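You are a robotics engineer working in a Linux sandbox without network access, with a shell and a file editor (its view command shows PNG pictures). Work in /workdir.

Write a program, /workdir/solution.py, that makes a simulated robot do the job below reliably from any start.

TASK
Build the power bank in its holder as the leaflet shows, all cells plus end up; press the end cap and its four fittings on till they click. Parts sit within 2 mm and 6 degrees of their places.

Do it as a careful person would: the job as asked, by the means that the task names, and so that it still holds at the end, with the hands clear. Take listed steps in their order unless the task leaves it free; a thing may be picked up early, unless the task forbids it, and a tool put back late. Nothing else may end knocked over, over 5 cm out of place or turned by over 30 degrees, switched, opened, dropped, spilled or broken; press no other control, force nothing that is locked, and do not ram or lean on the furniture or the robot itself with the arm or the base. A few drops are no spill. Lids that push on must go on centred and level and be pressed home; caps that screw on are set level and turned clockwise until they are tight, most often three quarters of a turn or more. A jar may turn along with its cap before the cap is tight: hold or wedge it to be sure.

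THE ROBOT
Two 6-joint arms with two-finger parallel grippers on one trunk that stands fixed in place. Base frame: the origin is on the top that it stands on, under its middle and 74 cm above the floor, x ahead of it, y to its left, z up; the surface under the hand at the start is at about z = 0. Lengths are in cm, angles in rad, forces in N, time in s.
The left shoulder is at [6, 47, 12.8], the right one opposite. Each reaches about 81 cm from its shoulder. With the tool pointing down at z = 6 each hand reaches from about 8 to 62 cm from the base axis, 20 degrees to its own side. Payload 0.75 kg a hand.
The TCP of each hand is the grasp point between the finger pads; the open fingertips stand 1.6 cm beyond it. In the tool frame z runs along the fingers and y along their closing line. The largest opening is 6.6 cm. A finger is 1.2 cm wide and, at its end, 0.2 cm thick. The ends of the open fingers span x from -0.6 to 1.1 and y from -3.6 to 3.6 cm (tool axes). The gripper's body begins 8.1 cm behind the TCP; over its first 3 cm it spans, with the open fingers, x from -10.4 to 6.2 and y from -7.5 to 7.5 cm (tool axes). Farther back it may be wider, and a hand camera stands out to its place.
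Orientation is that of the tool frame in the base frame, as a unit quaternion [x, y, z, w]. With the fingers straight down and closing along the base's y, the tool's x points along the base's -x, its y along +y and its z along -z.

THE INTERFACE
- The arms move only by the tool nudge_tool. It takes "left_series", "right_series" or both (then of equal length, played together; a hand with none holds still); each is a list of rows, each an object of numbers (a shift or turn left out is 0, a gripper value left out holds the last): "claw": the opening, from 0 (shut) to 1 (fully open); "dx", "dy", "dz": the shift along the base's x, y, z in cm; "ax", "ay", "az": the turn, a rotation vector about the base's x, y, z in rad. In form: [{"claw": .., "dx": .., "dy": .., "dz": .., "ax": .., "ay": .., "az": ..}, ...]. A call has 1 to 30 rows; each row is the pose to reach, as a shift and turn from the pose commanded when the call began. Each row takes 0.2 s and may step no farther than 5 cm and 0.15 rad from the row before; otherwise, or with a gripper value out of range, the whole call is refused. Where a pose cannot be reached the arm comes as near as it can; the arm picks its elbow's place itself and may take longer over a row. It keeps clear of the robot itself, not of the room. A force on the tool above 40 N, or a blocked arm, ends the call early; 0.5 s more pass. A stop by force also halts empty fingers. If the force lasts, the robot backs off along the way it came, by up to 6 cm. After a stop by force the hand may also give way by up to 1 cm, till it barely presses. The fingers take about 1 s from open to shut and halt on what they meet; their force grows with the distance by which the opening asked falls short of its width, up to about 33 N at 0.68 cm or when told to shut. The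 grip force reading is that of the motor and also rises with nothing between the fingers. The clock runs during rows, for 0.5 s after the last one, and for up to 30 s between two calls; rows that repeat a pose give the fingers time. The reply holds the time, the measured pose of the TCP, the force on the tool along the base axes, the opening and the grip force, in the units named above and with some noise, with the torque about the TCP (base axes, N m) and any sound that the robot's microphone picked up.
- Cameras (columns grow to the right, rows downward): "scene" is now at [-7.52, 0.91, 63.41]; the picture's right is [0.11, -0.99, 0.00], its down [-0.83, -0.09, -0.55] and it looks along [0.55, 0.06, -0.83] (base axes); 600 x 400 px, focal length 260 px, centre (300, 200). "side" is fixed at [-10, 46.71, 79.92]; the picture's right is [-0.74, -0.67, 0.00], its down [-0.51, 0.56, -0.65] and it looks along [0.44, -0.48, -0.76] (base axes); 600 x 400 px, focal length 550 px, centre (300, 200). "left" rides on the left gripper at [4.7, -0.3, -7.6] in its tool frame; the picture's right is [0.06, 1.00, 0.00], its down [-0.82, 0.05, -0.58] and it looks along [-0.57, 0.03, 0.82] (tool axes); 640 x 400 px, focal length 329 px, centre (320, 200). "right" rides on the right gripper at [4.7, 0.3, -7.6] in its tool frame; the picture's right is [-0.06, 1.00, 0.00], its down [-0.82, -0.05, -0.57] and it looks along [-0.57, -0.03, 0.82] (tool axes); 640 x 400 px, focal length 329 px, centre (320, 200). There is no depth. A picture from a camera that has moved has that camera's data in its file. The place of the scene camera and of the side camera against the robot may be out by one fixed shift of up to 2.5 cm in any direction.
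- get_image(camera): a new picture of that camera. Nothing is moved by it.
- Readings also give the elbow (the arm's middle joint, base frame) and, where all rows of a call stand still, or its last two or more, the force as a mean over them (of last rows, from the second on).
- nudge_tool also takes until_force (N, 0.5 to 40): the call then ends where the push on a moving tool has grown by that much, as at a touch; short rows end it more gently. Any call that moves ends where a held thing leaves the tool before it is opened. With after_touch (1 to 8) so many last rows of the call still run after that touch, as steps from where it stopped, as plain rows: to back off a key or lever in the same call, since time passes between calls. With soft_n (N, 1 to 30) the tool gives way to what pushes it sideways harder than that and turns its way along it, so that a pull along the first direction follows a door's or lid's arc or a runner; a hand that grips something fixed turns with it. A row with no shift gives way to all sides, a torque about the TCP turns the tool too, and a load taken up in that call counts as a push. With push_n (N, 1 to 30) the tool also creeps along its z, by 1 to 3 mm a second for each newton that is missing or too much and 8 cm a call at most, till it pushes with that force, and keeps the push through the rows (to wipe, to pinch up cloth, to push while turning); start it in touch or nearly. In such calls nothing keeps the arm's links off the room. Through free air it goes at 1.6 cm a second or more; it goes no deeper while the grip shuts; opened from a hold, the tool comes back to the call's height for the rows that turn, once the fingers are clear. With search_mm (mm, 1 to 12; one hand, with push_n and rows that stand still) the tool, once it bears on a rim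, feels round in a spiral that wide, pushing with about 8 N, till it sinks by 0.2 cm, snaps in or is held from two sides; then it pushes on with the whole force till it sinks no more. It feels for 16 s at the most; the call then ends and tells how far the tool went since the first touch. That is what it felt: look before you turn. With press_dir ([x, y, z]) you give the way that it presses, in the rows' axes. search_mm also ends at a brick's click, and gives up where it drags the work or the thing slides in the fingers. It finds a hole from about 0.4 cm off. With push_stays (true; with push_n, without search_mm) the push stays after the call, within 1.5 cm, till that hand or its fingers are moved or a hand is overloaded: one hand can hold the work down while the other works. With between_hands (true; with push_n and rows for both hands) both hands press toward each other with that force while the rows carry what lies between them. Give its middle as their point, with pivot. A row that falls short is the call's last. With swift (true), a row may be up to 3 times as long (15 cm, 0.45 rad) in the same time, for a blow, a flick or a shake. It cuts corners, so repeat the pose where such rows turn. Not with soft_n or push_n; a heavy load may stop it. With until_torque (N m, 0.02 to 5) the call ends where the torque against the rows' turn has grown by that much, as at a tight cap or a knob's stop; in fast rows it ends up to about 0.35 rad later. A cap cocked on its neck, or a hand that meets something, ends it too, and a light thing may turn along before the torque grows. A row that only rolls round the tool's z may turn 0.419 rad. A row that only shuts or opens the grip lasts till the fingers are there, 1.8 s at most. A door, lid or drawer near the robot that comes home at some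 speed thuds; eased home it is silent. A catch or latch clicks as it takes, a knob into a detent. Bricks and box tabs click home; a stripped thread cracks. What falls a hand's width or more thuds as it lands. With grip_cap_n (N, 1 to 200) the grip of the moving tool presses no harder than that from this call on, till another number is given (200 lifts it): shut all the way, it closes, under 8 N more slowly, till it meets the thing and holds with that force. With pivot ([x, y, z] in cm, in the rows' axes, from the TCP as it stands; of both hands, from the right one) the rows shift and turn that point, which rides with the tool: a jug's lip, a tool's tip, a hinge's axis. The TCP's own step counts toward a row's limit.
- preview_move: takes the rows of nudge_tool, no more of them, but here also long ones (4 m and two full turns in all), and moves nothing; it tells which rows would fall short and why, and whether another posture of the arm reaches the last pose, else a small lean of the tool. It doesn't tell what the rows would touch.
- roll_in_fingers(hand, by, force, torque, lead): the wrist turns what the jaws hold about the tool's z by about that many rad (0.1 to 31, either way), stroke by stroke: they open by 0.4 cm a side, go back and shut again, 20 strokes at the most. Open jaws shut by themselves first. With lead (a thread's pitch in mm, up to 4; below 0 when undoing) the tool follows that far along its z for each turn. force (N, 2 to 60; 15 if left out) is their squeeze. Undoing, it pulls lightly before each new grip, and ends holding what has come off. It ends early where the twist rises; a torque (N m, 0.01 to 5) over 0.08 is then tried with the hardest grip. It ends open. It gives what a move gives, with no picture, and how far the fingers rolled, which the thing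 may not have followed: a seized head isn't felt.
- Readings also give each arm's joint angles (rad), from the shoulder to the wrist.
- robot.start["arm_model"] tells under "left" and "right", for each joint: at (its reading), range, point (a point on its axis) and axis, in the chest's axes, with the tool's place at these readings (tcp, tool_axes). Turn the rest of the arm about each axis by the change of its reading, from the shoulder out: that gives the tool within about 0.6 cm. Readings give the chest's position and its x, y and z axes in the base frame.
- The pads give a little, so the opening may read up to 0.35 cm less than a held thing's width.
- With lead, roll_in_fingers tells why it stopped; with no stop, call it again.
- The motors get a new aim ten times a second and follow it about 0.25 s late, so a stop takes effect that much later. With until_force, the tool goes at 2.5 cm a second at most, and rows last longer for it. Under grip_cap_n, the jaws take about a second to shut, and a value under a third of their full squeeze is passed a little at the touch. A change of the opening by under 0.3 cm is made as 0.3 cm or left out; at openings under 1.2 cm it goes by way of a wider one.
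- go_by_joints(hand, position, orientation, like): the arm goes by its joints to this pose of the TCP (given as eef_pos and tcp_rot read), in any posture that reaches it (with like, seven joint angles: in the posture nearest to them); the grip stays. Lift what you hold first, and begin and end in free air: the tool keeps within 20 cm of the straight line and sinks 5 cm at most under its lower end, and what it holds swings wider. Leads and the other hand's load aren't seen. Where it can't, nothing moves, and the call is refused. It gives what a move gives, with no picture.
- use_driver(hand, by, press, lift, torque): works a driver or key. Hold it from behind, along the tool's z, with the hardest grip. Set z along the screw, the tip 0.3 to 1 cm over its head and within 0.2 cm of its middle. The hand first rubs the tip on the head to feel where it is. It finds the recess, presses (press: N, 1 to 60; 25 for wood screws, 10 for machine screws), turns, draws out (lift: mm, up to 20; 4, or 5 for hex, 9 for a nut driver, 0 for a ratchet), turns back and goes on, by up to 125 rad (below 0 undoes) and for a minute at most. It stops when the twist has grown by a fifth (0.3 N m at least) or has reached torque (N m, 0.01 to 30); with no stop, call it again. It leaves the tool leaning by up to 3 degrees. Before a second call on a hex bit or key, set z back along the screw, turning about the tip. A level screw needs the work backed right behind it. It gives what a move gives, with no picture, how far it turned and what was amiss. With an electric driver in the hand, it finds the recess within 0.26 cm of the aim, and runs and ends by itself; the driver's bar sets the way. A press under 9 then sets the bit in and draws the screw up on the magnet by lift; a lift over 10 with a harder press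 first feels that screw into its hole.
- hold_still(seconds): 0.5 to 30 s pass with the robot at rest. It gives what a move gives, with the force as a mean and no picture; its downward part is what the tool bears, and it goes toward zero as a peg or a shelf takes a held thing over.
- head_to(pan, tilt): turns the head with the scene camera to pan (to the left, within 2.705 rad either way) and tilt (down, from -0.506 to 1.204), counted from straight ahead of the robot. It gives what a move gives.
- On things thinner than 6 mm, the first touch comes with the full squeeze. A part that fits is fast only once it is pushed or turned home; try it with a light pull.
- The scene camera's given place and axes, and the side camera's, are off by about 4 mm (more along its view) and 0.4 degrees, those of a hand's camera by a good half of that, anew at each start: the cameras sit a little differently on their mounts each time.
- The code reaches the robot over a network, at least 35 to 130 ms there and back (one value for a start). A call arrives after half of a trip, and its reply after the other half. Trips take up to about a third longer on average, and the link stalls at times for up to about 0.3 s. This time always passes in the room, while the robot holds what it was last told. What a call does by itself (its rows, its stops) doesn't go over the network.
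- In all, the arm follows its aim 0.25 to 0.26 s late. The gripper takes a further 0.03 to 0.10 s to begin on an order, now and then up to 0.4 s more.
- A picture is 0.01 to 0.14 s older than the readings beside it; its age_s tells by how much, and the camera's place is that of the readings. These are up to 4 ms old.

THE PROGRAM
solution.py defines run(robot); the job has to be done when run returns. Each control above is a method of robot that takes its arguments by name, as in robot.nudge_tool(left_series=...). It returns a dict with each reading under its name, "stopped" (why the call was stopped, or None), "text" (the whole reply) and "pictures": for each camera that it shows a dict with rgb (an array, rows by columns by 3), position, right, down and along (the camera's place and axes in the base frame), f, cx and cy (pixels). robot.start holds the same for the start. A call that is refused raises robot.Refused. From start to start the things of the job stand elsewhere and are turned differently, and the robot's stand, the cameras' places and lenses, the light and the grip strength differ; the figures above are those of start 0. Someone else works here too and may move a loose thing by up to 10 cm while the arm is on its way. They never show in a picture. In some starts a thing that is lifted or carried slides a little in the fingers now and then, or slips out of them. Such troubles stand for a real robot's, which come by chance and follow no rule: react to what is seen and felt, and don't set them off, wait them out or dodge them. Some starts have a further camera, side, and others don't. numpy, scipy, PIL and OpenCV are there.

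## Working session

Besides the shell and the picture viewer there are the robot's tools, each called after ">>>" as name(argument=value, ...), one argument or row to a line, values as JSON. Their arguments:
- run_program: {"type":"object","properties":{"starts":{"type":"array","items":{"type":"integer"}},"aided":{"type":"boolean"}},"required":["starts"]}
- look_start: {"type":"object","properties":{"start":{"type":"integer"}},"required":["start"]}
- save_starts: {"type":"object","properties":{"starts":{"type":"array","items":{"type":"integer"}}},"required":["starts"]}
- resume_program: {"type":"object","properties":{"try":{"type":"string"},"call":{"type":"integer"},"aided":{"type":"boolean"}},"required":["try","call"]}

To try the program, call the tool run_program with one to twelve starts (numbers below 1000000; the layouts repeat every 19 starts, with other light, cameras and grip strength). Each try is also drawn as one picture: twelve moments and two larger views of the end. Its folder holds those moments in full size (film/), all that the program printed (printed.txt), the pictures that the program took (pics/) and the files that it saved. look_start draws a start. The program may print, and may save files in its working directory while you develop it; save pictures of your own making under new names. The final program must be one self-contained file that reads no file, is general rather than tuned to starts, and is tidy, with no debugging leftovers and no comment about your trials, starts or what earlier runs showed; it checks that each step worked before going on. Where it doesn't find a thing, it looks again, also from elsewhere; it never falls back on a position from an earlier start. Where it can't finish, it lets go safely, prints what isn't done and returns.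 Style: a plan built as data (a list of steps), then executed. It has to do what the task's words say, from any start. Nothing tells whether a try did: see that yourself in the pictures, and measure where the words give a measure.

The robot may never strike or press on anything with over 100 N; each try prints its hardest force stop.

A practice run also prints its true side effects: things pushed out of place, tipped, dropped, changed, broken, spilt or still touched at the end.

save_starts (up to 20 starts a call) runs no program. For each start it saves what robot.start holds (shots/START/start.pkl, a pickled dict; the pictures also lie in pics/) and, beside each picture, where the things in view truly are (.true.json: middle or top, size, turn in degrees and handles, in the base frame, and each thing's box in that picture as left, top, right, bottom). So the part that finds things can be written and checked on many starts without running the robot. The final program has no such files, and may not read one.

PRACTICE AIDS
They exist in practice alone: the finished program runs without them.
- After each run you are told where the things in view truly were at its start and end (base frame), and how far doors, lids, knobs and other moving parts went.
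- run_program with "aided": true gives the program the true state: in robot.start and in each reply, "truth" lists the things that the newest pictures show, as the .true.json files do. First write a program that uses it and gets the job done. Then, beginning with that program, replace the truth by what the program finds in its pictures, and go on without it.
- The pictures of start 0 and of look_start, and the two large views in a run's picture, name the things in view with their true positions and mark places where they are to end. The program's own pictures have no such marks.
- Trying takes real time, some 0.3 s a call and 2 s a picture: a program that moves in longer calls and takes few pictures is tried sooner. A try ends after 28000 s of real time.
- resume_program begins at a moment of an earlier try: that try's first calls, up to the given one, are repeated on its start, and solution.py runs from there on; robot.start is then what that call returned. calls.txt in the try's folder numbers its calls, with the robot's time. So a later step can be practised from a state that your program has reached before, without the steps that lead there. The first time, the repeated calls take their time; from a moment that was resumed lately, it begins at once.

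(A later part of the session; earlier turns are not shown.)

```bash
cd /workdir && cat src/70_find.py src/90_plan.py src/95_run.py
```

```text
# ---------------------------------------------------------------- finding things

# hue from, hue to, least saturation, least brightness
HUES = dict(wood=(18, 46, 0.22, 0.17), teal=(172, 203, 0.4, 0.1), green=(110, 172, 0.4, 0.12),
            blue=(203, 240, 0.5, 0.06), purple=(245, 300, 0.3, 0.12), red=(-20, 12, 0.5, 0.2),
            orange=(12, 36, 0.64, 0.2), yellow=(44, 70, 0.42, 0.25))
ALIKE = GAUGE, COVER
UNSEEN = Thing(Kind('what may stand there', (200, 200, 7.8), []), np.eye(4))


def colour_masks(rgb):
    """Which pixels have which colour, once the picture is balanced on the wood and the mat."""
    def sort(image):
        hue, saturation, value = cv2.split(cv2.cvtColor(image.astype(np.float32), cv2.COLOR_RGB2HSV))
        masks = {name: ((hue - lo) % 360 < hi - lo) & (saturation > s) & (value > v)
                 for name, (lo, hi, s, v) in HUES.items()}
        plain = ~np.any(list(masks.values()), axis=0)
        return dict(masks, plain=plain, dark=plain & (value < 0.32))

    rgb = cv2.GaussianBlur(rgb, (0, 0), 0.6)
    masks = sort(rgb)
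    gains = np.vstack([rgb[masks['wood']] / (0.70, 0.59, 0.44), rgb[masks['teal']] / (0.18, 0.60, 0.66), (1, 1, 1)])
    return sort(rgb / np.median(gains, axis=0))


def hull(view, points):
    return cv2.convexHull(np.clip(view.project(points), -2000, 2000).astype(np.float32))[:, 0]


def along_sight(view, point, height):
    return view.on_level(view.project(point), height)


def covered(view, things):
    """The pixels that the fingers or these things take up."""
    mask = np.zeros(view.rgb.shape[:2], np.uint8)
    for thing in things:
        points = apply(thing.T, thing.outline() if thing.kind is LEAFLET else thing.kind.corners) if thing.slabs else []
        points = [p for p in points if (p - view.pos) @ view.T[:3, 2] > 1]
        if points:
            cv2.fillConvexPoly(mask, np.round(hull(view, points)).astype(np.int32), 1)
    mask = cv2.dilate(mask, np.ones((7, 7) if view.hand else (3, 3), np.uint8))
    return (mask | view.hand.near if view.hand else mask) > 0


def in_work_area(points):
    x, y = points[..., 0], points[..., 1]
    return (x > -4) & (x < 61) & (y > -38) & (y < 47) & (np.hypot(x - 6, np.abs(y) - 47) > 17)


def best_match(view, evidence, kind, rest, point, patch, yaws):
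    """Score, pose and yaw with which the kind, resting so near the point, covers the evidence best in the patch."""
    pieces = kind.pieces if kind.tumbles else [kind.corners]
    scale = view.f / np.linalg.norm(point - view.pos)
    radius = np.linalg.norm(kind.size) / 2 * scale
    zoom = min(1.0, max(50 / radius, 8 / (np.sort(kind.size)[1] * scale)))
    pad = int(3 * radius * zoom) + 12
    image = cv2.resize(evidence, None, fx=zoom, fy=zoom, interpolation=cv2.INTER_AREA)
    image = cv2.copyMakeBorder(image, *[2 * pad] * 4, cv2.BORDER_CONSTANT, value=0.3)
    middle = point + EZ * apply(rest, kind.corners)[:, 2].max() / 2
    anchor, best = view.project(middle), (-1.0, None, 0.0)
    for yaw in yaws:
        T = flat(*point, yaw)
        outlines = [(hull(view, apply(T @ rest, piece)) - anchor) * zoom for piece in pieces]
        lead = np.clip(np.ceil(4 - np.vstack(outlines).min(0)).astype(int), 0, pad)
        inside = np.zeros(np.clip(np.vstack(outlines).max(0) + lead + 5, 1, 2 * pad).astype(int)[::-1], np.uint8)
        for outline in outlines:
            cv2.fillConvexPoly(inside, np.round((outline + lead) * 16).astype(np.int32), 1, shift=4)
        ring = cv2.dilate(inside, np.ones((7, 7), np.uint8)) - inside
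        template = (inside / max(inside.sum(), 1) - 0.6 * ring / max(ring.sum(), 1)).astype(np.float32)
        (x0, y0), (x1, y1) = np.round(np.clip(patch, 0, view.size - 1) * zoom).astype(int) + 2 * pad - lead
        window = image[y0:y1 + inside.shape[0], x0:x1 + inside.shape[1]]
        _, score, _, at = cv2.minMaxLoc(cv2.matchTemplate(window, template, cv2.TM_CCORR))
        if score > best[0]:
            pixel = (np.add(at, (x0, y0)) + lead - 2 * pad + 0.5) / zoom - 0.5
            best = score, pose(view.on_level(pixel, middle[2]) - middle) @ T @ rest, yaw
    return best


def guesses(view, kind, things, near=None):
    """For each patch of the kind's colour and each way that it can rest: its likeliest pose there, with a score."""
    if view.masks is None:
        view.masks = colour_masks(view.rgb)
    hidden = covered(view, [t for t in things if t.kind is not MAT and not (t.kind is RACK and kind is CELL)])
    places = view.on_level(np.indices(view.size).T, 1.0)
    scale = view.f / np.linalg.norm((view.on_level(view.centre, 0) if near is None else near) - view.pos)
    area = np.sort(kind.size)[1] * max(kind.size) * scale ** 2
    mask = view.masks[kind.colour].astype(np.uint8)
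    contours, tree = cv2.findContours(mask, cv2.RETR_CCOMP, cv2.CHAIN_APPROX_SIMPLE)
    for k, contour in enumerate(contours):
        if tree[0, k, 3] >= 0 and cv2.contourArea(contour) < 0.5 * area:
            cv2.fillPoly(mask, [contour], 1)
    mask = cv2.morphologyEx(mask, cv2.MORPH_OPEN, np.ones((5, 5) if view.hand else (3, 3), np.uint8))
    evidence = np.where(hidden, 0.3, mask).astype(np.float32)
    wanted = in_work_area(places) & (near is None or np.linalg.norm(places - near, axis=2) < 5 + max(kind.size) / 2)
    count, _, boxes, centres = cv2.connectedComponentsWithStats(mask * (wanted & ~hidden))
    margin = np.array([[-1], [1]]) * area ** 0.5 * 0.4
    for k, rest in product(np.flatnonzero(boxes[1:, 4] > min(0.12 * area, 400)) + 1, kind.rests):
        patch, point = np.array([boxes[k, :2], boxes[k, :2] + boxes[k, 2:4]]), view.on_level(centres[k], 1) - 0.7 * EZ
        alike = not kind.turns and abs(rest[2, 2]) > 0.99
        for yaws in [[0.0]] if alike else np.split(np.arange(-180, 0, 6) * DEG, 3 if kind.tumbles else 1):
            score, T, yaw = best_match(view, evidence, kind, rest, point, patch + margin, yaws)
            if score > 0.3:
                middle = apply(T, (0, 0, kind.size[2] / 2))
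                yaws = yaw + np.arange(-6, -5 if alike else 6.1, 1.5) * DEG
                around = view.project(middle) + margin
                yield best_match(view, evidence, kind, rest, np.r_[middle[:2], 0.3], around, yaws)[:2]


def plus_mark(view, cell, end, scene):
    """How much darker and redder than its surround the middle of an end of the cell (1: top, 0: foot) is.
    None if the view does not show that end well."""
    centre, outward = apply(cell.T, (0, 0, end * CELL.size[2])), cell.T[:3, 2] * (2 * end - 1)
    points = centre + np.vstack([disc(r, n=16) for r in (0.04, 0.09, 0.14, 0.19, 0.33, 0.4)]) @ cell.T[:3, :2].T
    uv = view.project(points)
    hidden = view.look(uv, scene)[0].min() < (centre - view.pos) @ view.T[:3, 2] - 1
    if hidden or unit(view.pos - centre) @ outward < 0.4 or not view.inside(uv).all():
        return None
    red, green, _ = view.sample(uv[None])[0].T + 0.03
    inner, outer = np.split(red / green ** 2, [64])
    return np.percentile(inner, 95) / np.median(outer)


class Finder(Bench):
    """Keeps track of where the things are.  `wanted` tells how many there are of each kind."""

    def __init__(self, robot, wanted):
        super().__init__(robot)
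        self.wanted = dict(sorted({RACK: 1, **wanted}.items(), key=lambda item: -sum(item[0].size)))
        self.head = np.eye(4)

    def over_holder(self, thing):
        return self.one(HOLDER).inset(thing) > 0

    def levels(self, thing):
        """The heights on which the thing may rest where it is: table, mat, stands, in or on the rack, or any height
        over the holder."""
        if thing.kind is not RACK and any(rack.inset(thing) > 0 for rack in self.all(RACK)):
            return [0.62, 1.8]
        if self.over_holder(thing):
            return [max(apply(thing.T, thing.kind.corners)[:, 2].min(), self.one(HOLDER).pos[2] + HOLDER.size[2])]
        on_mat = self.one(MAT).inset(thing)
        possible = {0.0: on_mat < 0.6, 0.3: on_mat > -0.6, 1.0: thing.kind in (STRIP, BOARD, GAUGE, CAP)}
        return [level for level in possible if possible[level]]

    def settle(self, views, thing, cm):
        """Fits the thing freely, then as resting level on the ground if it seems to.  Returns how well that agrees."""
        agreement = self.locate(views, [thing], (cm, cm, 0.3), 6)
        loose, kind = thing.T, thing.kind
        up = EZ - loose[:3, 2] * loose[2, 2]
        if kind.turns or abs(loose[2, 2]) > 0.7:
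            axis = np.abs(loose[2, :3]).argmax()
            up = loose[:3, axis] * np.sign(loose[2, axis])
        if unit(up)[2] > np.cos((3 + 6 / max(kind.size)) * DEG):
            rest = kind.resting(pose(rot=turn(np.cross(unit(up), EZ)) @ loose[:3, :3]))
            height = apply(rest, (0, 0, kind.size[2] / 2))[2]
            ground = min(self.levels(thing), key=lambda level: abs(level + height - thing.middle[2]))
            thing.T = shift(*along_sight(views[-1], thing.middle, ground + height)[:2], ground) @ rest
            level = self.locate(views, [thing], (0.2, 0.2, 0.06), (0.5, 0.5, 3))
            if level > agreement - 0.12:
                return level + 0.03
        thing.T = loose
        lowest = apply(loose, kind.corners)[:, 2].min()
        return agreement - 0.05 - 0.6 * max(min(abs(lowest - level) for level in [0.0, *self.levels(thing)]) - 0.12, 0)

    def candidate(self, views, kind, near):
        """The new thing of this kind that the views show best, or None, and a mark for it."""
        found = [(*guess, view) for view in views for guess in guesses(view, kind, self.things, near)]
        best, best_mark, count = None, 1.1, 3 + (5 if kind.tumbles else 2) * len(kind.rests)
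        for score, T, view in sorted(found, key=lambda guess: -guess[0])[:count]:
            if 0.5 * score + 1.11 < best_mark:
                break
            middle = Thing(kind, T).middle
            levels = [0.3] if near is None else self.levels(Thing(kind, T))
            for level, flip in product(levels, (0, np.pi)[:1 + (kind in (BOARD, CAP))]):
                to_level = pose(along_sight(view, middle, middle[2] + level - 0.3) - middle)
                thing = Thing(kind, to_level @ T @ spin(EZ, flip))
                if near is None:
                    mark = score + self.locate(views, [thing], (1, 1, 0), (0, 0, 2))
                else:
                    mark = 0.5 * score + self.settle(views, thing, 0.4) + 0.08 * (thing.T[2, 2] > 0.9)
                if mark > best_mark and all(t.distance(thing.middle[None])[0] > 0 for t in self.all(kind)):
                    best, best_mark = thing, mark
        return best, best_mark

    def identify(self, views, kinds, near=None):
        """Adds the thing of one of these kinds that the views show best; tells whether there was one."""
        best = max((self.candidate(views, kind, near) for kind in kinds), key=lambda found: found[1])[0]
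        self.things += [best] if best else []
        return best is not None

    def reconsider(self, views, thing, agreement):
        """Gives the thing another pose if one agrees clearly better with the views; tells whether one does."""
        self.things.remove(thing)
        rival = self.candidate(views, thing.kind, thing.middle)[0]
        better = rival is not None and self.settle(views, rival, 0.2) > agreement + 0.1
        thing.T = rival.T if better else thing.T
        self.things.append(thing)
        return better

    def overview(self):
        """A picture from the head with both arms out of the way."""
        for arm in self.arms:
            self.park(arm)
        view = View(self.robot.get_image(camera='scene')['pictures']['scene'])
        view.T = self.head @ view.T
        return view

    def find_fixtures(self):
        """Finds mat, leaflet, holder and rack from the head, and calibrates both arms on the holder.  The bench
        ends at a wall behind the mat."""
        for pan, tilt in ((0, 1.0), (0.25, 0.9), (-0.25, 0.9), (0, 1.15)):
            self.robot.head_to(pan=pan, tilt=tilt)
            view, self.things = self.overview(), list(POLE)
            if all([self.identify([view], [kind]) for kind in (MAT, LEAFLET, HOLDER)]):
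                break
        else:
            raise Trouble('the mat, the leaflet or the holder is not to be seen')
        self.identify([view], [RACK])
        fixtures, holder = self.others(*POLE), self.one(HOLDER)
        frees = [Free([thing], pose(thing.pos), spread((2, 2, 0), (0, 0, 2))) for thing in fixtures]
        frees.append(Free([view], pose(view.pos), spread((0, 0, 1.5), 0.1)))
        refine([(view, thing) for thing in fixtures], frees, self.things)
        base, seen = Thing(BASE, raised(holder.T, 0.8)), holder.T
        base.built = True
        self.things.append(base)
        with self.high_up():
            for arm in self.arms:
                self.calibrate(arm, arm is self.arms[0])
        for body in (view, *[thing for thing in fixtures if thing is not holder]):
            body.T = holder.T @ inv(seen) @ body.T
        self.head = view.T @ inv(view.read)
        self.things.append(Thing(WALL, self.one(MAT).T @ shift(y=48)))

    @contextmanager
    def high_up(self):
        """Keeps the arms above anything that may stand on the table."""
        for arm in self.arms:
            if arm.T[2, 3] < 11:
                arm.follow(arm.line(raised(arm.T, 11 - arm.T[2, 3]), 1.5))
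        self.things.append(UNSEEN)
        try:
            yield
        finally:
            self.things.remove(UNSEEN)

    def missing(self):
        return [kind for kind, count in self.wanted.items() if len(self.all(kind)) < count]

    def clue(self, view, visited):
        """Where the picture most plainly shows something that no known thing accounts for; None if nowhere."""
        picture = np.round(view.rgb * 255).astype(np.uint8)
        ground = cv2.medianBlur(picture, 25).astype(np.float32)
        odd = np.linalg.norm(picture - ground, axis=2) / (np.linalg.norm(ground, axis=2) + 20)
        odd = cv2.GaussianBlur(odd, (0, 0), 1.0)
        masks, places = colour_masks(view.rgb), view.on_level(np.indices(view.size).T, 1.0)
        coloured = np.any([masks[kind.colour] for kind in self.missing()], axis=0)
        score = (np.minimum(odd, 0.5) + 0.3 * coloured) * (odd > 0.2) * in_work_area(places)
        score[covered(view, [thing for thing in self.things if thing.kind not in (MAT, RACK)])] = 0
        for point in visited:
            score[np.linalg.norm(places - point, axis=2) < 4] = 0
        if not score.any():
            return None
        score -= (score > 0) * 0.002 * np.linalg.norm(places - visited[-1], axis=2) if visited else 0
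        return places[np.unravel_index(score.argmax(), score.shape)]

    def search(self, places):
        """Looks till all parts are known: at the given places, then where the head sees something, then everywhere.
        If that fails, one part may have been taken for another, and the loose ones are all forgotten."""
        visited, overview = [], None
        raster = [p for p in lattice(np.arange(2, 58, 9.0), np.arange(-34, 44, 8.5), [1], 0)[:, :3] if in_work_area(p)]
        with self.high_up():
            while [kind for kind in self.missing() if kind is not RACK]:
                point = places[len(visited)] if len(visited) < len(places) else None
                if point is None and len(visited) < 30:
                    overview = overview or self.overview()
                    point = self.clue(overview, visited)
                if point is None:
                    raster = [p for p in raster if min(np.linalg.norm(p - q) for q in visited + [np.full(3, 99)]) > 4]
                    if not raster:
                        name = self.missing()[-1].name
                        self.things = [t for t in self.things if t.built or t.kind is RACK or t.kind not in self.wanted]
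                        raise Trouble('the %s is nowhere to be seen' % name)
                    point = raster[0]
                visited.append(point)
                self.examine(point)

    def examine(self, point):
        """Looks at a place steeply and at a slant, and brings up to date what is known to lie there.  An arm that
        is folded up to its shoulder measures poorly."""
        for swings, arm in product(((0, 30, -30), (60, -60, 90, -90)), self.nearest(point)):
            T, looks = tool_pose(point, arm.bearing(point)), []
            for at in ((-12, -1.5, 11), (-2, 1.5, 12)):
                poses = self.viewpoints(arm, T, point, at, swings)
                looks.append(list(islice((p for p in poses if np.hypot(*(p[:2, 3] - arm.chain.shoulder[:2])) > 16), 5)))
            views = [view for look in looks for view in self.first_view(arm, look)] if all(looks) else []
            if len(views) == 2:
                return self.take_stock(views, point)

    def take_stock(self, views, point):
        """Forgets the things near the point that the views no longer show, and adds the missing ones that they do."""
        for thing in self.others(*POLE, UNSEEN):
            if thing.built or thing.kind in (HOLDER, LEAFLET, WALL) or thing.distance(point[None])[0] > 5:
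                continue
            T, edges = thing.T, [Edges(view, thing, self.things) for view in views]
            if min(map(len, edges)) > (60 if thing.kind in (MAT, RACK) else 15):
                if self.locate(views, [thing], (0.3, 0.3, 0), (0, 0, 0.1 if thing.kind is MAT else 2)) < 0.4:
                    thing.T = T
                    self.things = self.others(thing) if thing.kind is not MAT else self.things
        found = True
        while found:
            groups = [[kind] for kind in self.missing() if kind not in ALIKE]
            groups.append([kind for kind in self.missing() if kind in ALIKE])
            found = any([self.identify(views, kinds, point) for kinds in groups if kinds])

    def read_poles(self, cell, views):
        """Turns the cell's pose end for end if the views show that its plus end is the other one.
        Tells whether they show an end at all."""
        for end in (1, 0):
            marks = [mark for mark in (plus_mark(view, cell, end, self.things) for view in views) if mark is not None]
            if marks:
                if (max(marks) > 1.7) != end:
                    cell.T = cell.T @ shift(z=CELL.size[2]) @ spin(EX, np.pi)
                return True
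        return False

    def look_at_end(self, cell):
        """Finds out which end of a lying cell is plus."""
        for arm, askew, end in product(self.nearest(cell.middle), (0, 25, -25, 45, -45), (0, 1)):
            point, inward = apply(cell.T, (0, 0, end * CELL.size[2])), cell.T[:3, 2] * (1 - 2 * end)
            T = tool_pose(point, np.arctan2(inward[1], inward[0]))
            views = self.first_view(arm, self.viewpoints(arm, T, point, (-7, 0, 5), [askew]))
            if views and self.locate(views, [cell], (0.5, 0.5, 0.06), (0.5, 0.5, 6), slide=20) < 0.5:
                raise Trouble('the cell is not where it was', cell)
            if self.read_poles(cell, views):
                return
        raise Trouble('neither end of a lying cell can be seen')
# ---------------------------------------------------------------- the plan

@dataclass
class Step:
    """A part goes to `at` in the frame of the first of the parts `on`, guided over the last `depth` of its way down.
    It comes down `beside` that place while a neighbour is in the way, and may end off by `play`."""
    kind: Kind
    on: tuple
    at: tuple
    depth: float
    click: bool = False
    beside: float = 0.0
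    play: float = 0.18


PLAN = [*[Step(CELL, (BASE,), (x, 0, 0.4), 2.0, beside=-0.4, play=0.35) for x in BORES[::-1]],
        Step(SPACER, (BASE, CELL), (0, 0, 6.25), 0.7, play=0.22),
        Step(STRIP, (SPACER,), (0, 0, 0.84), 0.55),
        Step(BOARD, (SPACER, STRIP), (0, 0, 1.1), 0.3),
        Step(GAUGE, (BOARD,), (WINDOW, 0, 0.16), 0.25, play=0.13),
        Step(SLEEVE, (SPACER, BOARD, GAUGE), (0, 0, -5.0), 6.4, play=0.25),
        Step(CAP, (SLEEVE,), (0, 0, 6.95), 0.4, True),
        Step(RED, (CAP,), (BUTTON, 0, 0.47), 0.55, True),
        Step(YELLOW, (CAP,), (LENS, 0, 0.47), 0.55, True),
        *[Step(COVER, (CAP,), (x, 0, 0.47), 0.55, True) for x in PORTS]]
def run(robot):
    builder, done = Builder(robot, Counter(step.kind for step in PLAN)), 0
    try:
        builder.find_fixtures()
        for step in PLAN:
            if not builder.do(step):
                print('The %s sits in its place, but it has not been heard to click.' % step.kind.name)
            done += 1
        print('The power bank is built.')
    except (Trouble, robot.Refused) as trouble:
        print('Stopped: %s.  Not done: %s.' % (trouble, ', '.join(step.kind.name for step in PLAN[done:])))
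    for finish in (builder.empty_hands, *[partial(builder.park, arm) for arm in builder.arms]):
        with suppress(Trouble, robot.Refused):
            finish()
```

```bash
cd /workdir && cat src/45_hand.py src/55_space.py src/60_bench.py
```

```text
class Fingers:
    """The outline of both fingers in their own camera's picture.  `mount` is the camera's pose in the tool frame."""

    RIM = np.array([(1.82, 2.59, -3.5), (0.94, 0.0, 1.46), (-0.11, 0.0, 1.46), (-1.88, 0.49, -3.5)])
    ROOT = np.array([(-1.88, 9.0, -3.5), (1.0, 9.0, -3.5)])
    KNUCKLE = np.array([(2.35, 1.0, -4.0), (2.35, 9.0, -4.0), (0.0, 9.0, -5.0), (0.0, 1.0, -5.0)])

    def __init__(self, view, mount, width):
        self.view, self.width = view, width
        self.mask = np.zeros(view.rgb.shape[:2], np.uint8)
        for side in (-1, 1):
            for outline in (np.vstack([self.RIM, self.ROOT]), self.KNUCKLE):
                cv2.fillPoly(self.mask, [np.round(self.pixels(outline, side, mount) * 16).astype(np.int32)], 1, shift=4)
        self.near = cv2.dilate(self.mask, np.ones((9, 9), np.uint8))

    def pixels(self, points, side, mount):
        p = apply(inv(mount), (points + (0, self.width / 2, 0)) * (1, side, 1))
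        return p[:, :2] / p[:, 2:] * self.view.f + self.view.centre

    @staticmethod
    def at(mask, uv):
        return mask[np.clip(np.round(uv[:, 1]).astype(int), 0, mask.shape[0] - 1),
                    np.clip(np.round(uv[:, 0]).astype(int), 0, mask.shape[1] - 1)] > 0

    def cast(self, uv, reach, colour):
        hidden = self.at(self.mask, uv)
        reach[hidden], colour[hidden] = 1.0, paint('black')

    def rims(self, mount):
        """For the three edges at the end of each finger: where it starts, where it ends, and its outward normal."""
        for side in (-1, 1):
            uv = self.pixels(self.RIM, side, mount)
            for start, toward, part in ((1, 0, 0.4), (1, 2, 1.0), (2, 3, 0.6)):
                a, b = uv[start], uv[start] + (uv[toward] - uv[start]) * part
                normal = unit((b - a)[::-1] * (1, -1))
                yield a, b, normal * np.sign(normal @ (a - uv.mean(0)))

    def measure(self, mount, span):
        """Finds those edges in the picture."""
        s, self.seen = np.arange(-span, span, 0.1), []
        for a, b, normal in self.rims(mount):
            points = a + np.linspace(0.2, 0.8, 5)[:, None] * (b - a)
            line = points[:, None] + normal * s[:, None]
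            level = sum(self.view.sample(line + normal[::-1] * (k, -k)) for k in range(-2, 3)).mean(2) / 5
            slope = gaussian_filter1d(level, 7, axis=1, order=1) * 10
            self.seen.append((points + normal * s[slope.argmax(1), None])[slope.max(1) > 0.03])

    def misfit(self, mount):
        return np.concatenate([(seen - a) @ normal for (a, _, normal), seen in zip(self.rims(mount), self.seen)])
# ---------------------------------------------------------------- keeping clear

def lattice(xs, ys, zs, radius):
    """Balls (x, y, z, radius) on a grid."""
    points = np.stack(np.meshgrid(xs, ys, zs), -1).reshape(-1, 3)
    return np.c_[points, np.full(len(points), radius)]


def finger_balls():
    balls = []
    for z in (1.4, 0.8, 0.1, -0.7, -1.6, -2.5, -3.5, -5.0, -6.5):
        part = min((1.46 - z) / 5, 1.2)
        xs, ys = np.linspace(-0.11 - 1.8 * part, 0.94 + 0.9 * part, 3), (0.5 * part + 0.1, 2.6 * part + 0.2)
        balls.append(lattice(xs, ys, [z], 0.1 + 0.35 * part))
    return np.vstack(balls)


FINGER = finger_balls()
PALM = np.vstack([lattice((-2, 0, 2), np.linspace(-6.8, 6.8, 9), [-8.8], 1.4),
                  lattice((3.5, 5.3), (-1, 1), [-8.2], 1.6),
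                  lattice((-9.6, -7, -4.5), (-1.5, 1.5), (-11.3, -13.5), 1.6),
                  lattice([0], [0], (-12, -15, -18, -21), 4.5)])
POLE = [Thing(Kind('foot of the pole', (10.6, 10.6, 7.6), [Slab(disc(4.7), 0, 5, 'grey')], turns=0), np.eye(4)),
        Thing(Kind('pole', (7.2, 7.2, 70), [], turns=0), spin(EY, -5 * DEG))]


def room(arm, q, width, obstacles, load=None, table=True):
    """How far the arm in posture q, with the points `load` in its tool frame, stays from table and obstacles."""
    T, _, joints = arm.chain.bent(q)
    finger = FINGER + (0, width / 2, 0, 0)
    balls = np.vstack([finger, finger * (1, -1, 1, 1), PALM] + ([] if load is None else [np.c_[load, load[:, 0] * 0]]))
    points = np.vstack([apply(T, balls[:, :3]), np.linspace(joints[2], joints[4], 7)])
    radii = np.r_[balls[:, 3], np.full(7, 4.0)]
    least = (points[:, 2] - radii).min() if table else 5.0
    for thing in obstacles:
        near = np.linalg.norm(points - thing.middle, axis=1) - radii < np.linalg.norm(thing.kind.size) / 2 + least
        if near.any():
            least = min(least, (thing.distance(points[near]) - radii[near]).min())
    return least


def lifted(arm, q, height):
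    """Posture q with the arm swung up, at the shoulder while that leans forward, till the tool is that high."""
    q = q.copy()
    while arm.chain.tool(q)[2, 3] < height and q[2] > 0.4:
        q[1 if q[1] > -0.1 else 2] -= 0.02
        q[4] += 0.02 * (q[4] < 2.05)
    return q


def detour(arm, goal, free):
    """A way to the posture `goal`, found by growing a tree from each end toward random postures; or None."""
    def grow(tree, target):
        branch = min(tree, key=lambda vias: np.linalg.norm((vias[-1] - target) * (3, 3, 2, 1, 1, 0.6)))
        steps = arm.arc(branch[-1], target)
        clear = list(takewhile(free, steps))
        tree.append(branch + clear[-1:])
        return tree[-1], len(clear) == len(steps)

    chance, trees = np.random.default_rng(0), [[[arm.q]], [[goal]]]
    for order in (1, -1) * 150:
        first, second = trees[::order]
        target = arm.q + (goal - arm.q) * chance.random() + chance.normal(size=6) * (0.3, 0.3, 0.4, 0.3, 0.4, 0.8)
        one = grow(first, target)[0]
        other, met = grow(second, one[-1])
        if met:
            vias, path = (one + other[-2::-1])[::order], []
            while len(vias) > 1:
                far = next((k for k in range(len(vias) - 1, 1, -1) if all(map(free, arm.arc(vias[0], vias[k])))), 1)
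                path, vias = path + arm.arc(vias[0], vias[far]) + [vias[far]], vias[far:]
            return path
    return None


def route(arm, goal, width, obstacles):
    """The lowest of some plain ways to the posture `goal` that keeps clear, else a detour, else None."""
    load = apply(arm.grip, arm.held.outline()) if arm.held else None
    ends = np.array([room(arm, q, width, obstacles, load) for q in (arm.q, goal)])
    tips = np.array([arm.chain.tool(q)[:3, 3] for q in (arm.q, goal)])

    def free(q, margin=0.9, plumb=True, climb=0.8):
        """Whether there is that margin, or nearly as much room as at an end close by, and the hand has climbed."""
        tip = arm.chain.tool(q)[:3, 3]
        away = np.linalg.norm((tips - tip) * (1, 1, not plumb), axis=1)
        return (arm.chain.usable(q, 0) and tip[2] > min(11, *(tips[:, 2] + climb * away - 0.5)) * (climb > 0)
                and room(arm, q, width, obstacles, load) >= min(margin, *(ends - 0.15 + 0.1 * margin * away)))

    for margin, plumb in ((1.5, 0), (1.5, 3), (0.7, 0), (0.7, 3), (0.7, 7)):
        up, down = ([q] + (arm.line(raised(arm.chain.tool(q), plumb), q=q) if plumb else []) for q in (arm.q, goal))
        for height, drawn_in in ((0, 0), (11, 0), (14, 0), (18, 0), (23, 0), (18, 0.4), (25, 0.4), (25, -0.4)):
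            vias = [lifted(arm, q, height) for q in (up[-1], down[-1])]
            if drawn_in:
                vias.insert(1, lifted(arm, sum(vias) / 2 + np.array([0, -0.7, 1, 0, -0.3, 0]) * drawn_in, height))
            path = list(up)
            for q in vias + down[-1:]:
                if np.abs(q - path[-1]).max() > 1e-6:
                    path += arm.arc(path[-1], q)
            path = path[1:] + down[-2::-1] or [goal]
            if all(free(q, margin, plumb, 0) for q in path):
                return path
    return detour(arm, goal, free)
# ---------------------------------------------------------------- the bench: what is where, and how the arms get there

def facing(rot, point, seen_at):
    """The tool's pose, turned as `rot`, that has the point at these tool coordinates."""
    return pose(point - rot[:3, :3] @ seen_at, rot[:3, :3])


class Bench:
    """The two arms and the things that are known."""

    # from where the holder is looked at to calibrate an arm: heading, lean, height, opening
    STATIONS = ((10, 12, 20, 6.6), (0, 8, 11, 6.6), (50, 0, 10, 6.6), (100, -10, 10, 5.2), (-40, 10, 10, 6.6),
                (-85, -10, 10, 4), (0, 35, 10, 6.6), (-25, 20, 15, 2.5), (10, 12, 20, 1))

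    def __init__(self, robot):
        self.robot = robot
        self.arms = [Arm(robot, side) for side in ('left', 'right')]
        self.things = list(POLE)

    def all(self, kind):
        return [thing for thing in self.things if thing.kind is kind]

    def one(self, kind):
        return self.all(kind)[0]

    def others(self, *these):
        return [thing for thing in self.things if thing not in these]

    def nearest(self, point):
        return sorted(self.arms, key=lambda arm: np.linalg.norm(point - arm.chain.shoulder))

    # -- moving

    def fits(self, arm, T, width, *ignored, load=None):
        """The room that the arm has at pose T; less than none if it is out of reach."""
        q = arm.chain.posture(T)
        return -9.0 if q is None else room(arm, q, width, self.others(arm.held, *ignored), load)

    def viewpoints(self, arm, T, point, seen_at, swings=(0, 30, -30, 60, -60, 90, -90)):
        """Free poses, turned much as T, that have the point near these tool coordinates; the likest first."""
        outward = np.cross(unit((point - arm.chain.shoulder) * (1, 1, 0)), EZ)
        for swing, side, farther, lean in product(swings, (1, 0), (0, 2, 4, 7), (0, 8, -8, 16, -16, 25, -25)):
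            rot = spin(outward, lean * DEG) @ spin(EZ, swing * DEG) @ T
            look = facing(rot, point, np.multiply(seen_at, (1, side, 1)) + (-0.5 * farther, 0, farther))
            if self.fits(arm, look, arm.full) > 1.0:
                yield look

    def first_view(self, arm, looks, width=None, rest=2):
        """A list with a picture from the first of these poses that the hand can get to, fully open if not told."""
        for look in islice(looks, 5):
            with suppress(NoWay):
                self.travel(arm, look, width or arm.full, rest)
                return [arm.view()]
        return []

    def look_at(self, arm, T, point, seen_at):
        """A picture of the point, taken with the hand open and turned much as T."""
        for view in self.first_view(arm, self.viewpoints(arm, T, point, seen_at)):
            return view
        raise NoWay('the %s hand cannot get a view' % arm.side)

    def park(self, arm):
        if np.linalg.norm(arm.T[:3, 3] - self.home(arm)[:3, 3]) > 6:
            self.go(arm, self.home(arm), None if arm.held else arm.full, 0)

    def travel(self, arm, T, width=None, rest=2):
        for other in self.arms:
            if other is not arm:
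                self.park(other)
        self.go(arm, T, width, rest)

    def go(self, arm, T, width, rest):
        goal = arm.chain.posture(T)
        path = goal is not None and route(arm, goal, max(width or 0, arm.width), self.others(arm.held))
        if not path:
            raise NoWay('the %s arm has no free way' % arm.side)
        if width is not None:
            rest = max(rest, int(abs(width - arm.width) + 1) - len(path))
        if not arm.follow(path, width, rest):
            raise Trouble('the %s arm was stopped: %s' % (arm.side, arm.reply['stopped']))

    @staticmethod
    def home(arm):
        return tool_pose(arm.chain.shoulder * (1, 0.9, 0) + (18, 0, 24), 0)

    # -- measuring

    def locate(self, views, things, cm, deg, slide=0):
        """Fits the things, as one, to the views.  They may be off by these shifts and turns along and about the
        base axes.  Returns how well the views agree with the result."""
        lead, view = things[0], views[-1]
        if slide:
            edges = [e for e in (Edges(view, thing, self.things) for thing in things) if len(e)]
            if not edges:
                return 0.0
            point = apply(edges[0].body.T, edges[0].p.mean(0))
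            jump = pose(view.on_level(view.project(point) + best_slide(edges, slide), point[2]) - point)
            for thing in things:
                thing.T = jump @ thing.T
        turns = np.broadcast_to(deg, 3) * (1, 1, lead.kind.turns > 0 or abs(lead.T[2, 2]) < 0.9)
        frees = [Free(things, pose(lead.middle), spread(cm, turns))]
        for v in views:
            apart = np.linalg.norm(gap6(v.T, view.T) * (0.01, 0.01, 0.01, 1, 1, 1))
            frees.append(Free([v], v.T, spread(0.01 + 0.15 * apart, 0.04 + 0.3 * apart)))
        poses, start = [v.T for v in views], lead.T
        spans = (8, 6, 4, 3, 2, 2) if slide else (4, 3, 2, 2)
        agreement = pooled(refine(list(product(views, things)), frees, self.things, spans))
        for v, T in zip(views, poses):
            v.T = T
        if not lead.kind.turns:
            lead.T = lead.T @ spin(EZ, -yaw_of(inv(start) @ lead.T))
        return agreement

    def track(self, views, view, things, cm, deg):
        """Adds the view to the list and fits the things to it, if it shows them near their places."""
        before = [thing.T for thing in things]
        best, poses = 0.45, before
        for slide in (0, 10, 30):
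            for thing, T in zip(things, before):
                thing.T = T
            overall = self.locate([*views, view], things, cm, deg, slide)
            mark = min(overall, pooled([Edges(view, thing, self.things) for thing in things])) - slide / 300
            if mark > best:
                best, poses = mark, [thing.T for thing in things]
            if best > 0.72:
                break
        for thing, T in zip(things, poses):
            thing.T = T
        views += [view] * (poses is not before)

    def calibrate(self, arm, first):
        """Looks at the holder from all round and fits the errors of the arm's readings and of its camera's mount."""
        holder, base, chain, mount = self.one(HOLDER), self.one(BASE), arm.chain, arm.mount
        guess = holder.T
        ahead = arm.bearing(holder.pos)
        inward = np.sign(chain.shoulder[1])
        unsure = np.r_[chain.UNSURE, [0.25] * 3, [0.3 * DEG] * 3, np.array([3, 3, 0.1]) * (1 if first else 1e-4)]
        x, shots = np.zeros(len(unsure)), []

        def unpack(x):
            return x[:16], mount @ step6(x[16:22]), guess @ flat(x[22], x[23], 0, x[24])

        def misfit(x):
            errors, camera, place = unpack(x)
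            found = [weight @ log6(inv(place @ seen) @ chain.bent(q, errors)[0] @ camera)
                     for q, seen, weight, _ in shots]
            return np.concatenate(found + [shot[3].misfit(camera) * 0.7 for shot in shots[2:]] + [x / unsure])

        for heading, lean, height, width in self.STATIONS:
            aim = np.array([4.7 - (height + 7.6) * np.tan((21 if width > 4.5 else 14) * DEG), 0, height])
            turned = [tool_pose((0, 0, 0), ahead + heading * DEG * inward, (lean + more) * DEG)
                      for more in (0, 8 if abs(heading) < 90 else -8)]
            options = [raised(facing(rot, base.middle, aim), up) for up in (0, 2, 4) for rot in turned]
            views = self.first_view(arm, (T for T in options if self.fits(arm, T, arm.full) > 1.5), width, 3)
            if not views:
                continue
            view, reach = views[0], (75, 40, 40, 14)[min(len(shots), 3)]
            du, dv = best_slide([Edges(view, thing, self.things) for thing in (holder, base)], reach) / view.f
            view.T = view.T @ step6(np.array([0, 0, 0, dv, -du, 0]))
            free, play = Free([view], view.T, spread(1, 3)), Free([base], base.T, spread((0.03, 0.03, 0), (0, 0, 0.2)))
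            edges = refine([(view, holder), (view, base)], [free, play], self.things, (12, 9, 6, 4, 3, 2))
            if edges[0].agreement() < 0.6:
                continue
            weight = np.linalg.inv(np.linalg.cholesky(free.cov + spread(0.008, 0.03)))
            shots.append((arm.q, inv(holder.T) @ view.T, weight, view.hand))
            for shot in shots[2:]:
                shot[3].measure(arm.mount, 9 if len(shots) < 6 else 4)
            x = least_squares(misfit, x, x_scale=unsure, loss='soft_l1', f_scale=1.5, max_nfev=12).x
            chain.errors, arm.mount, holder.T = unpack(x)
            base.T = raised(holder.T, 0.8)
        if len(shots) < 5:
            raise Trouble('the %s hand could not see the holder well enough' % arm.side)
```

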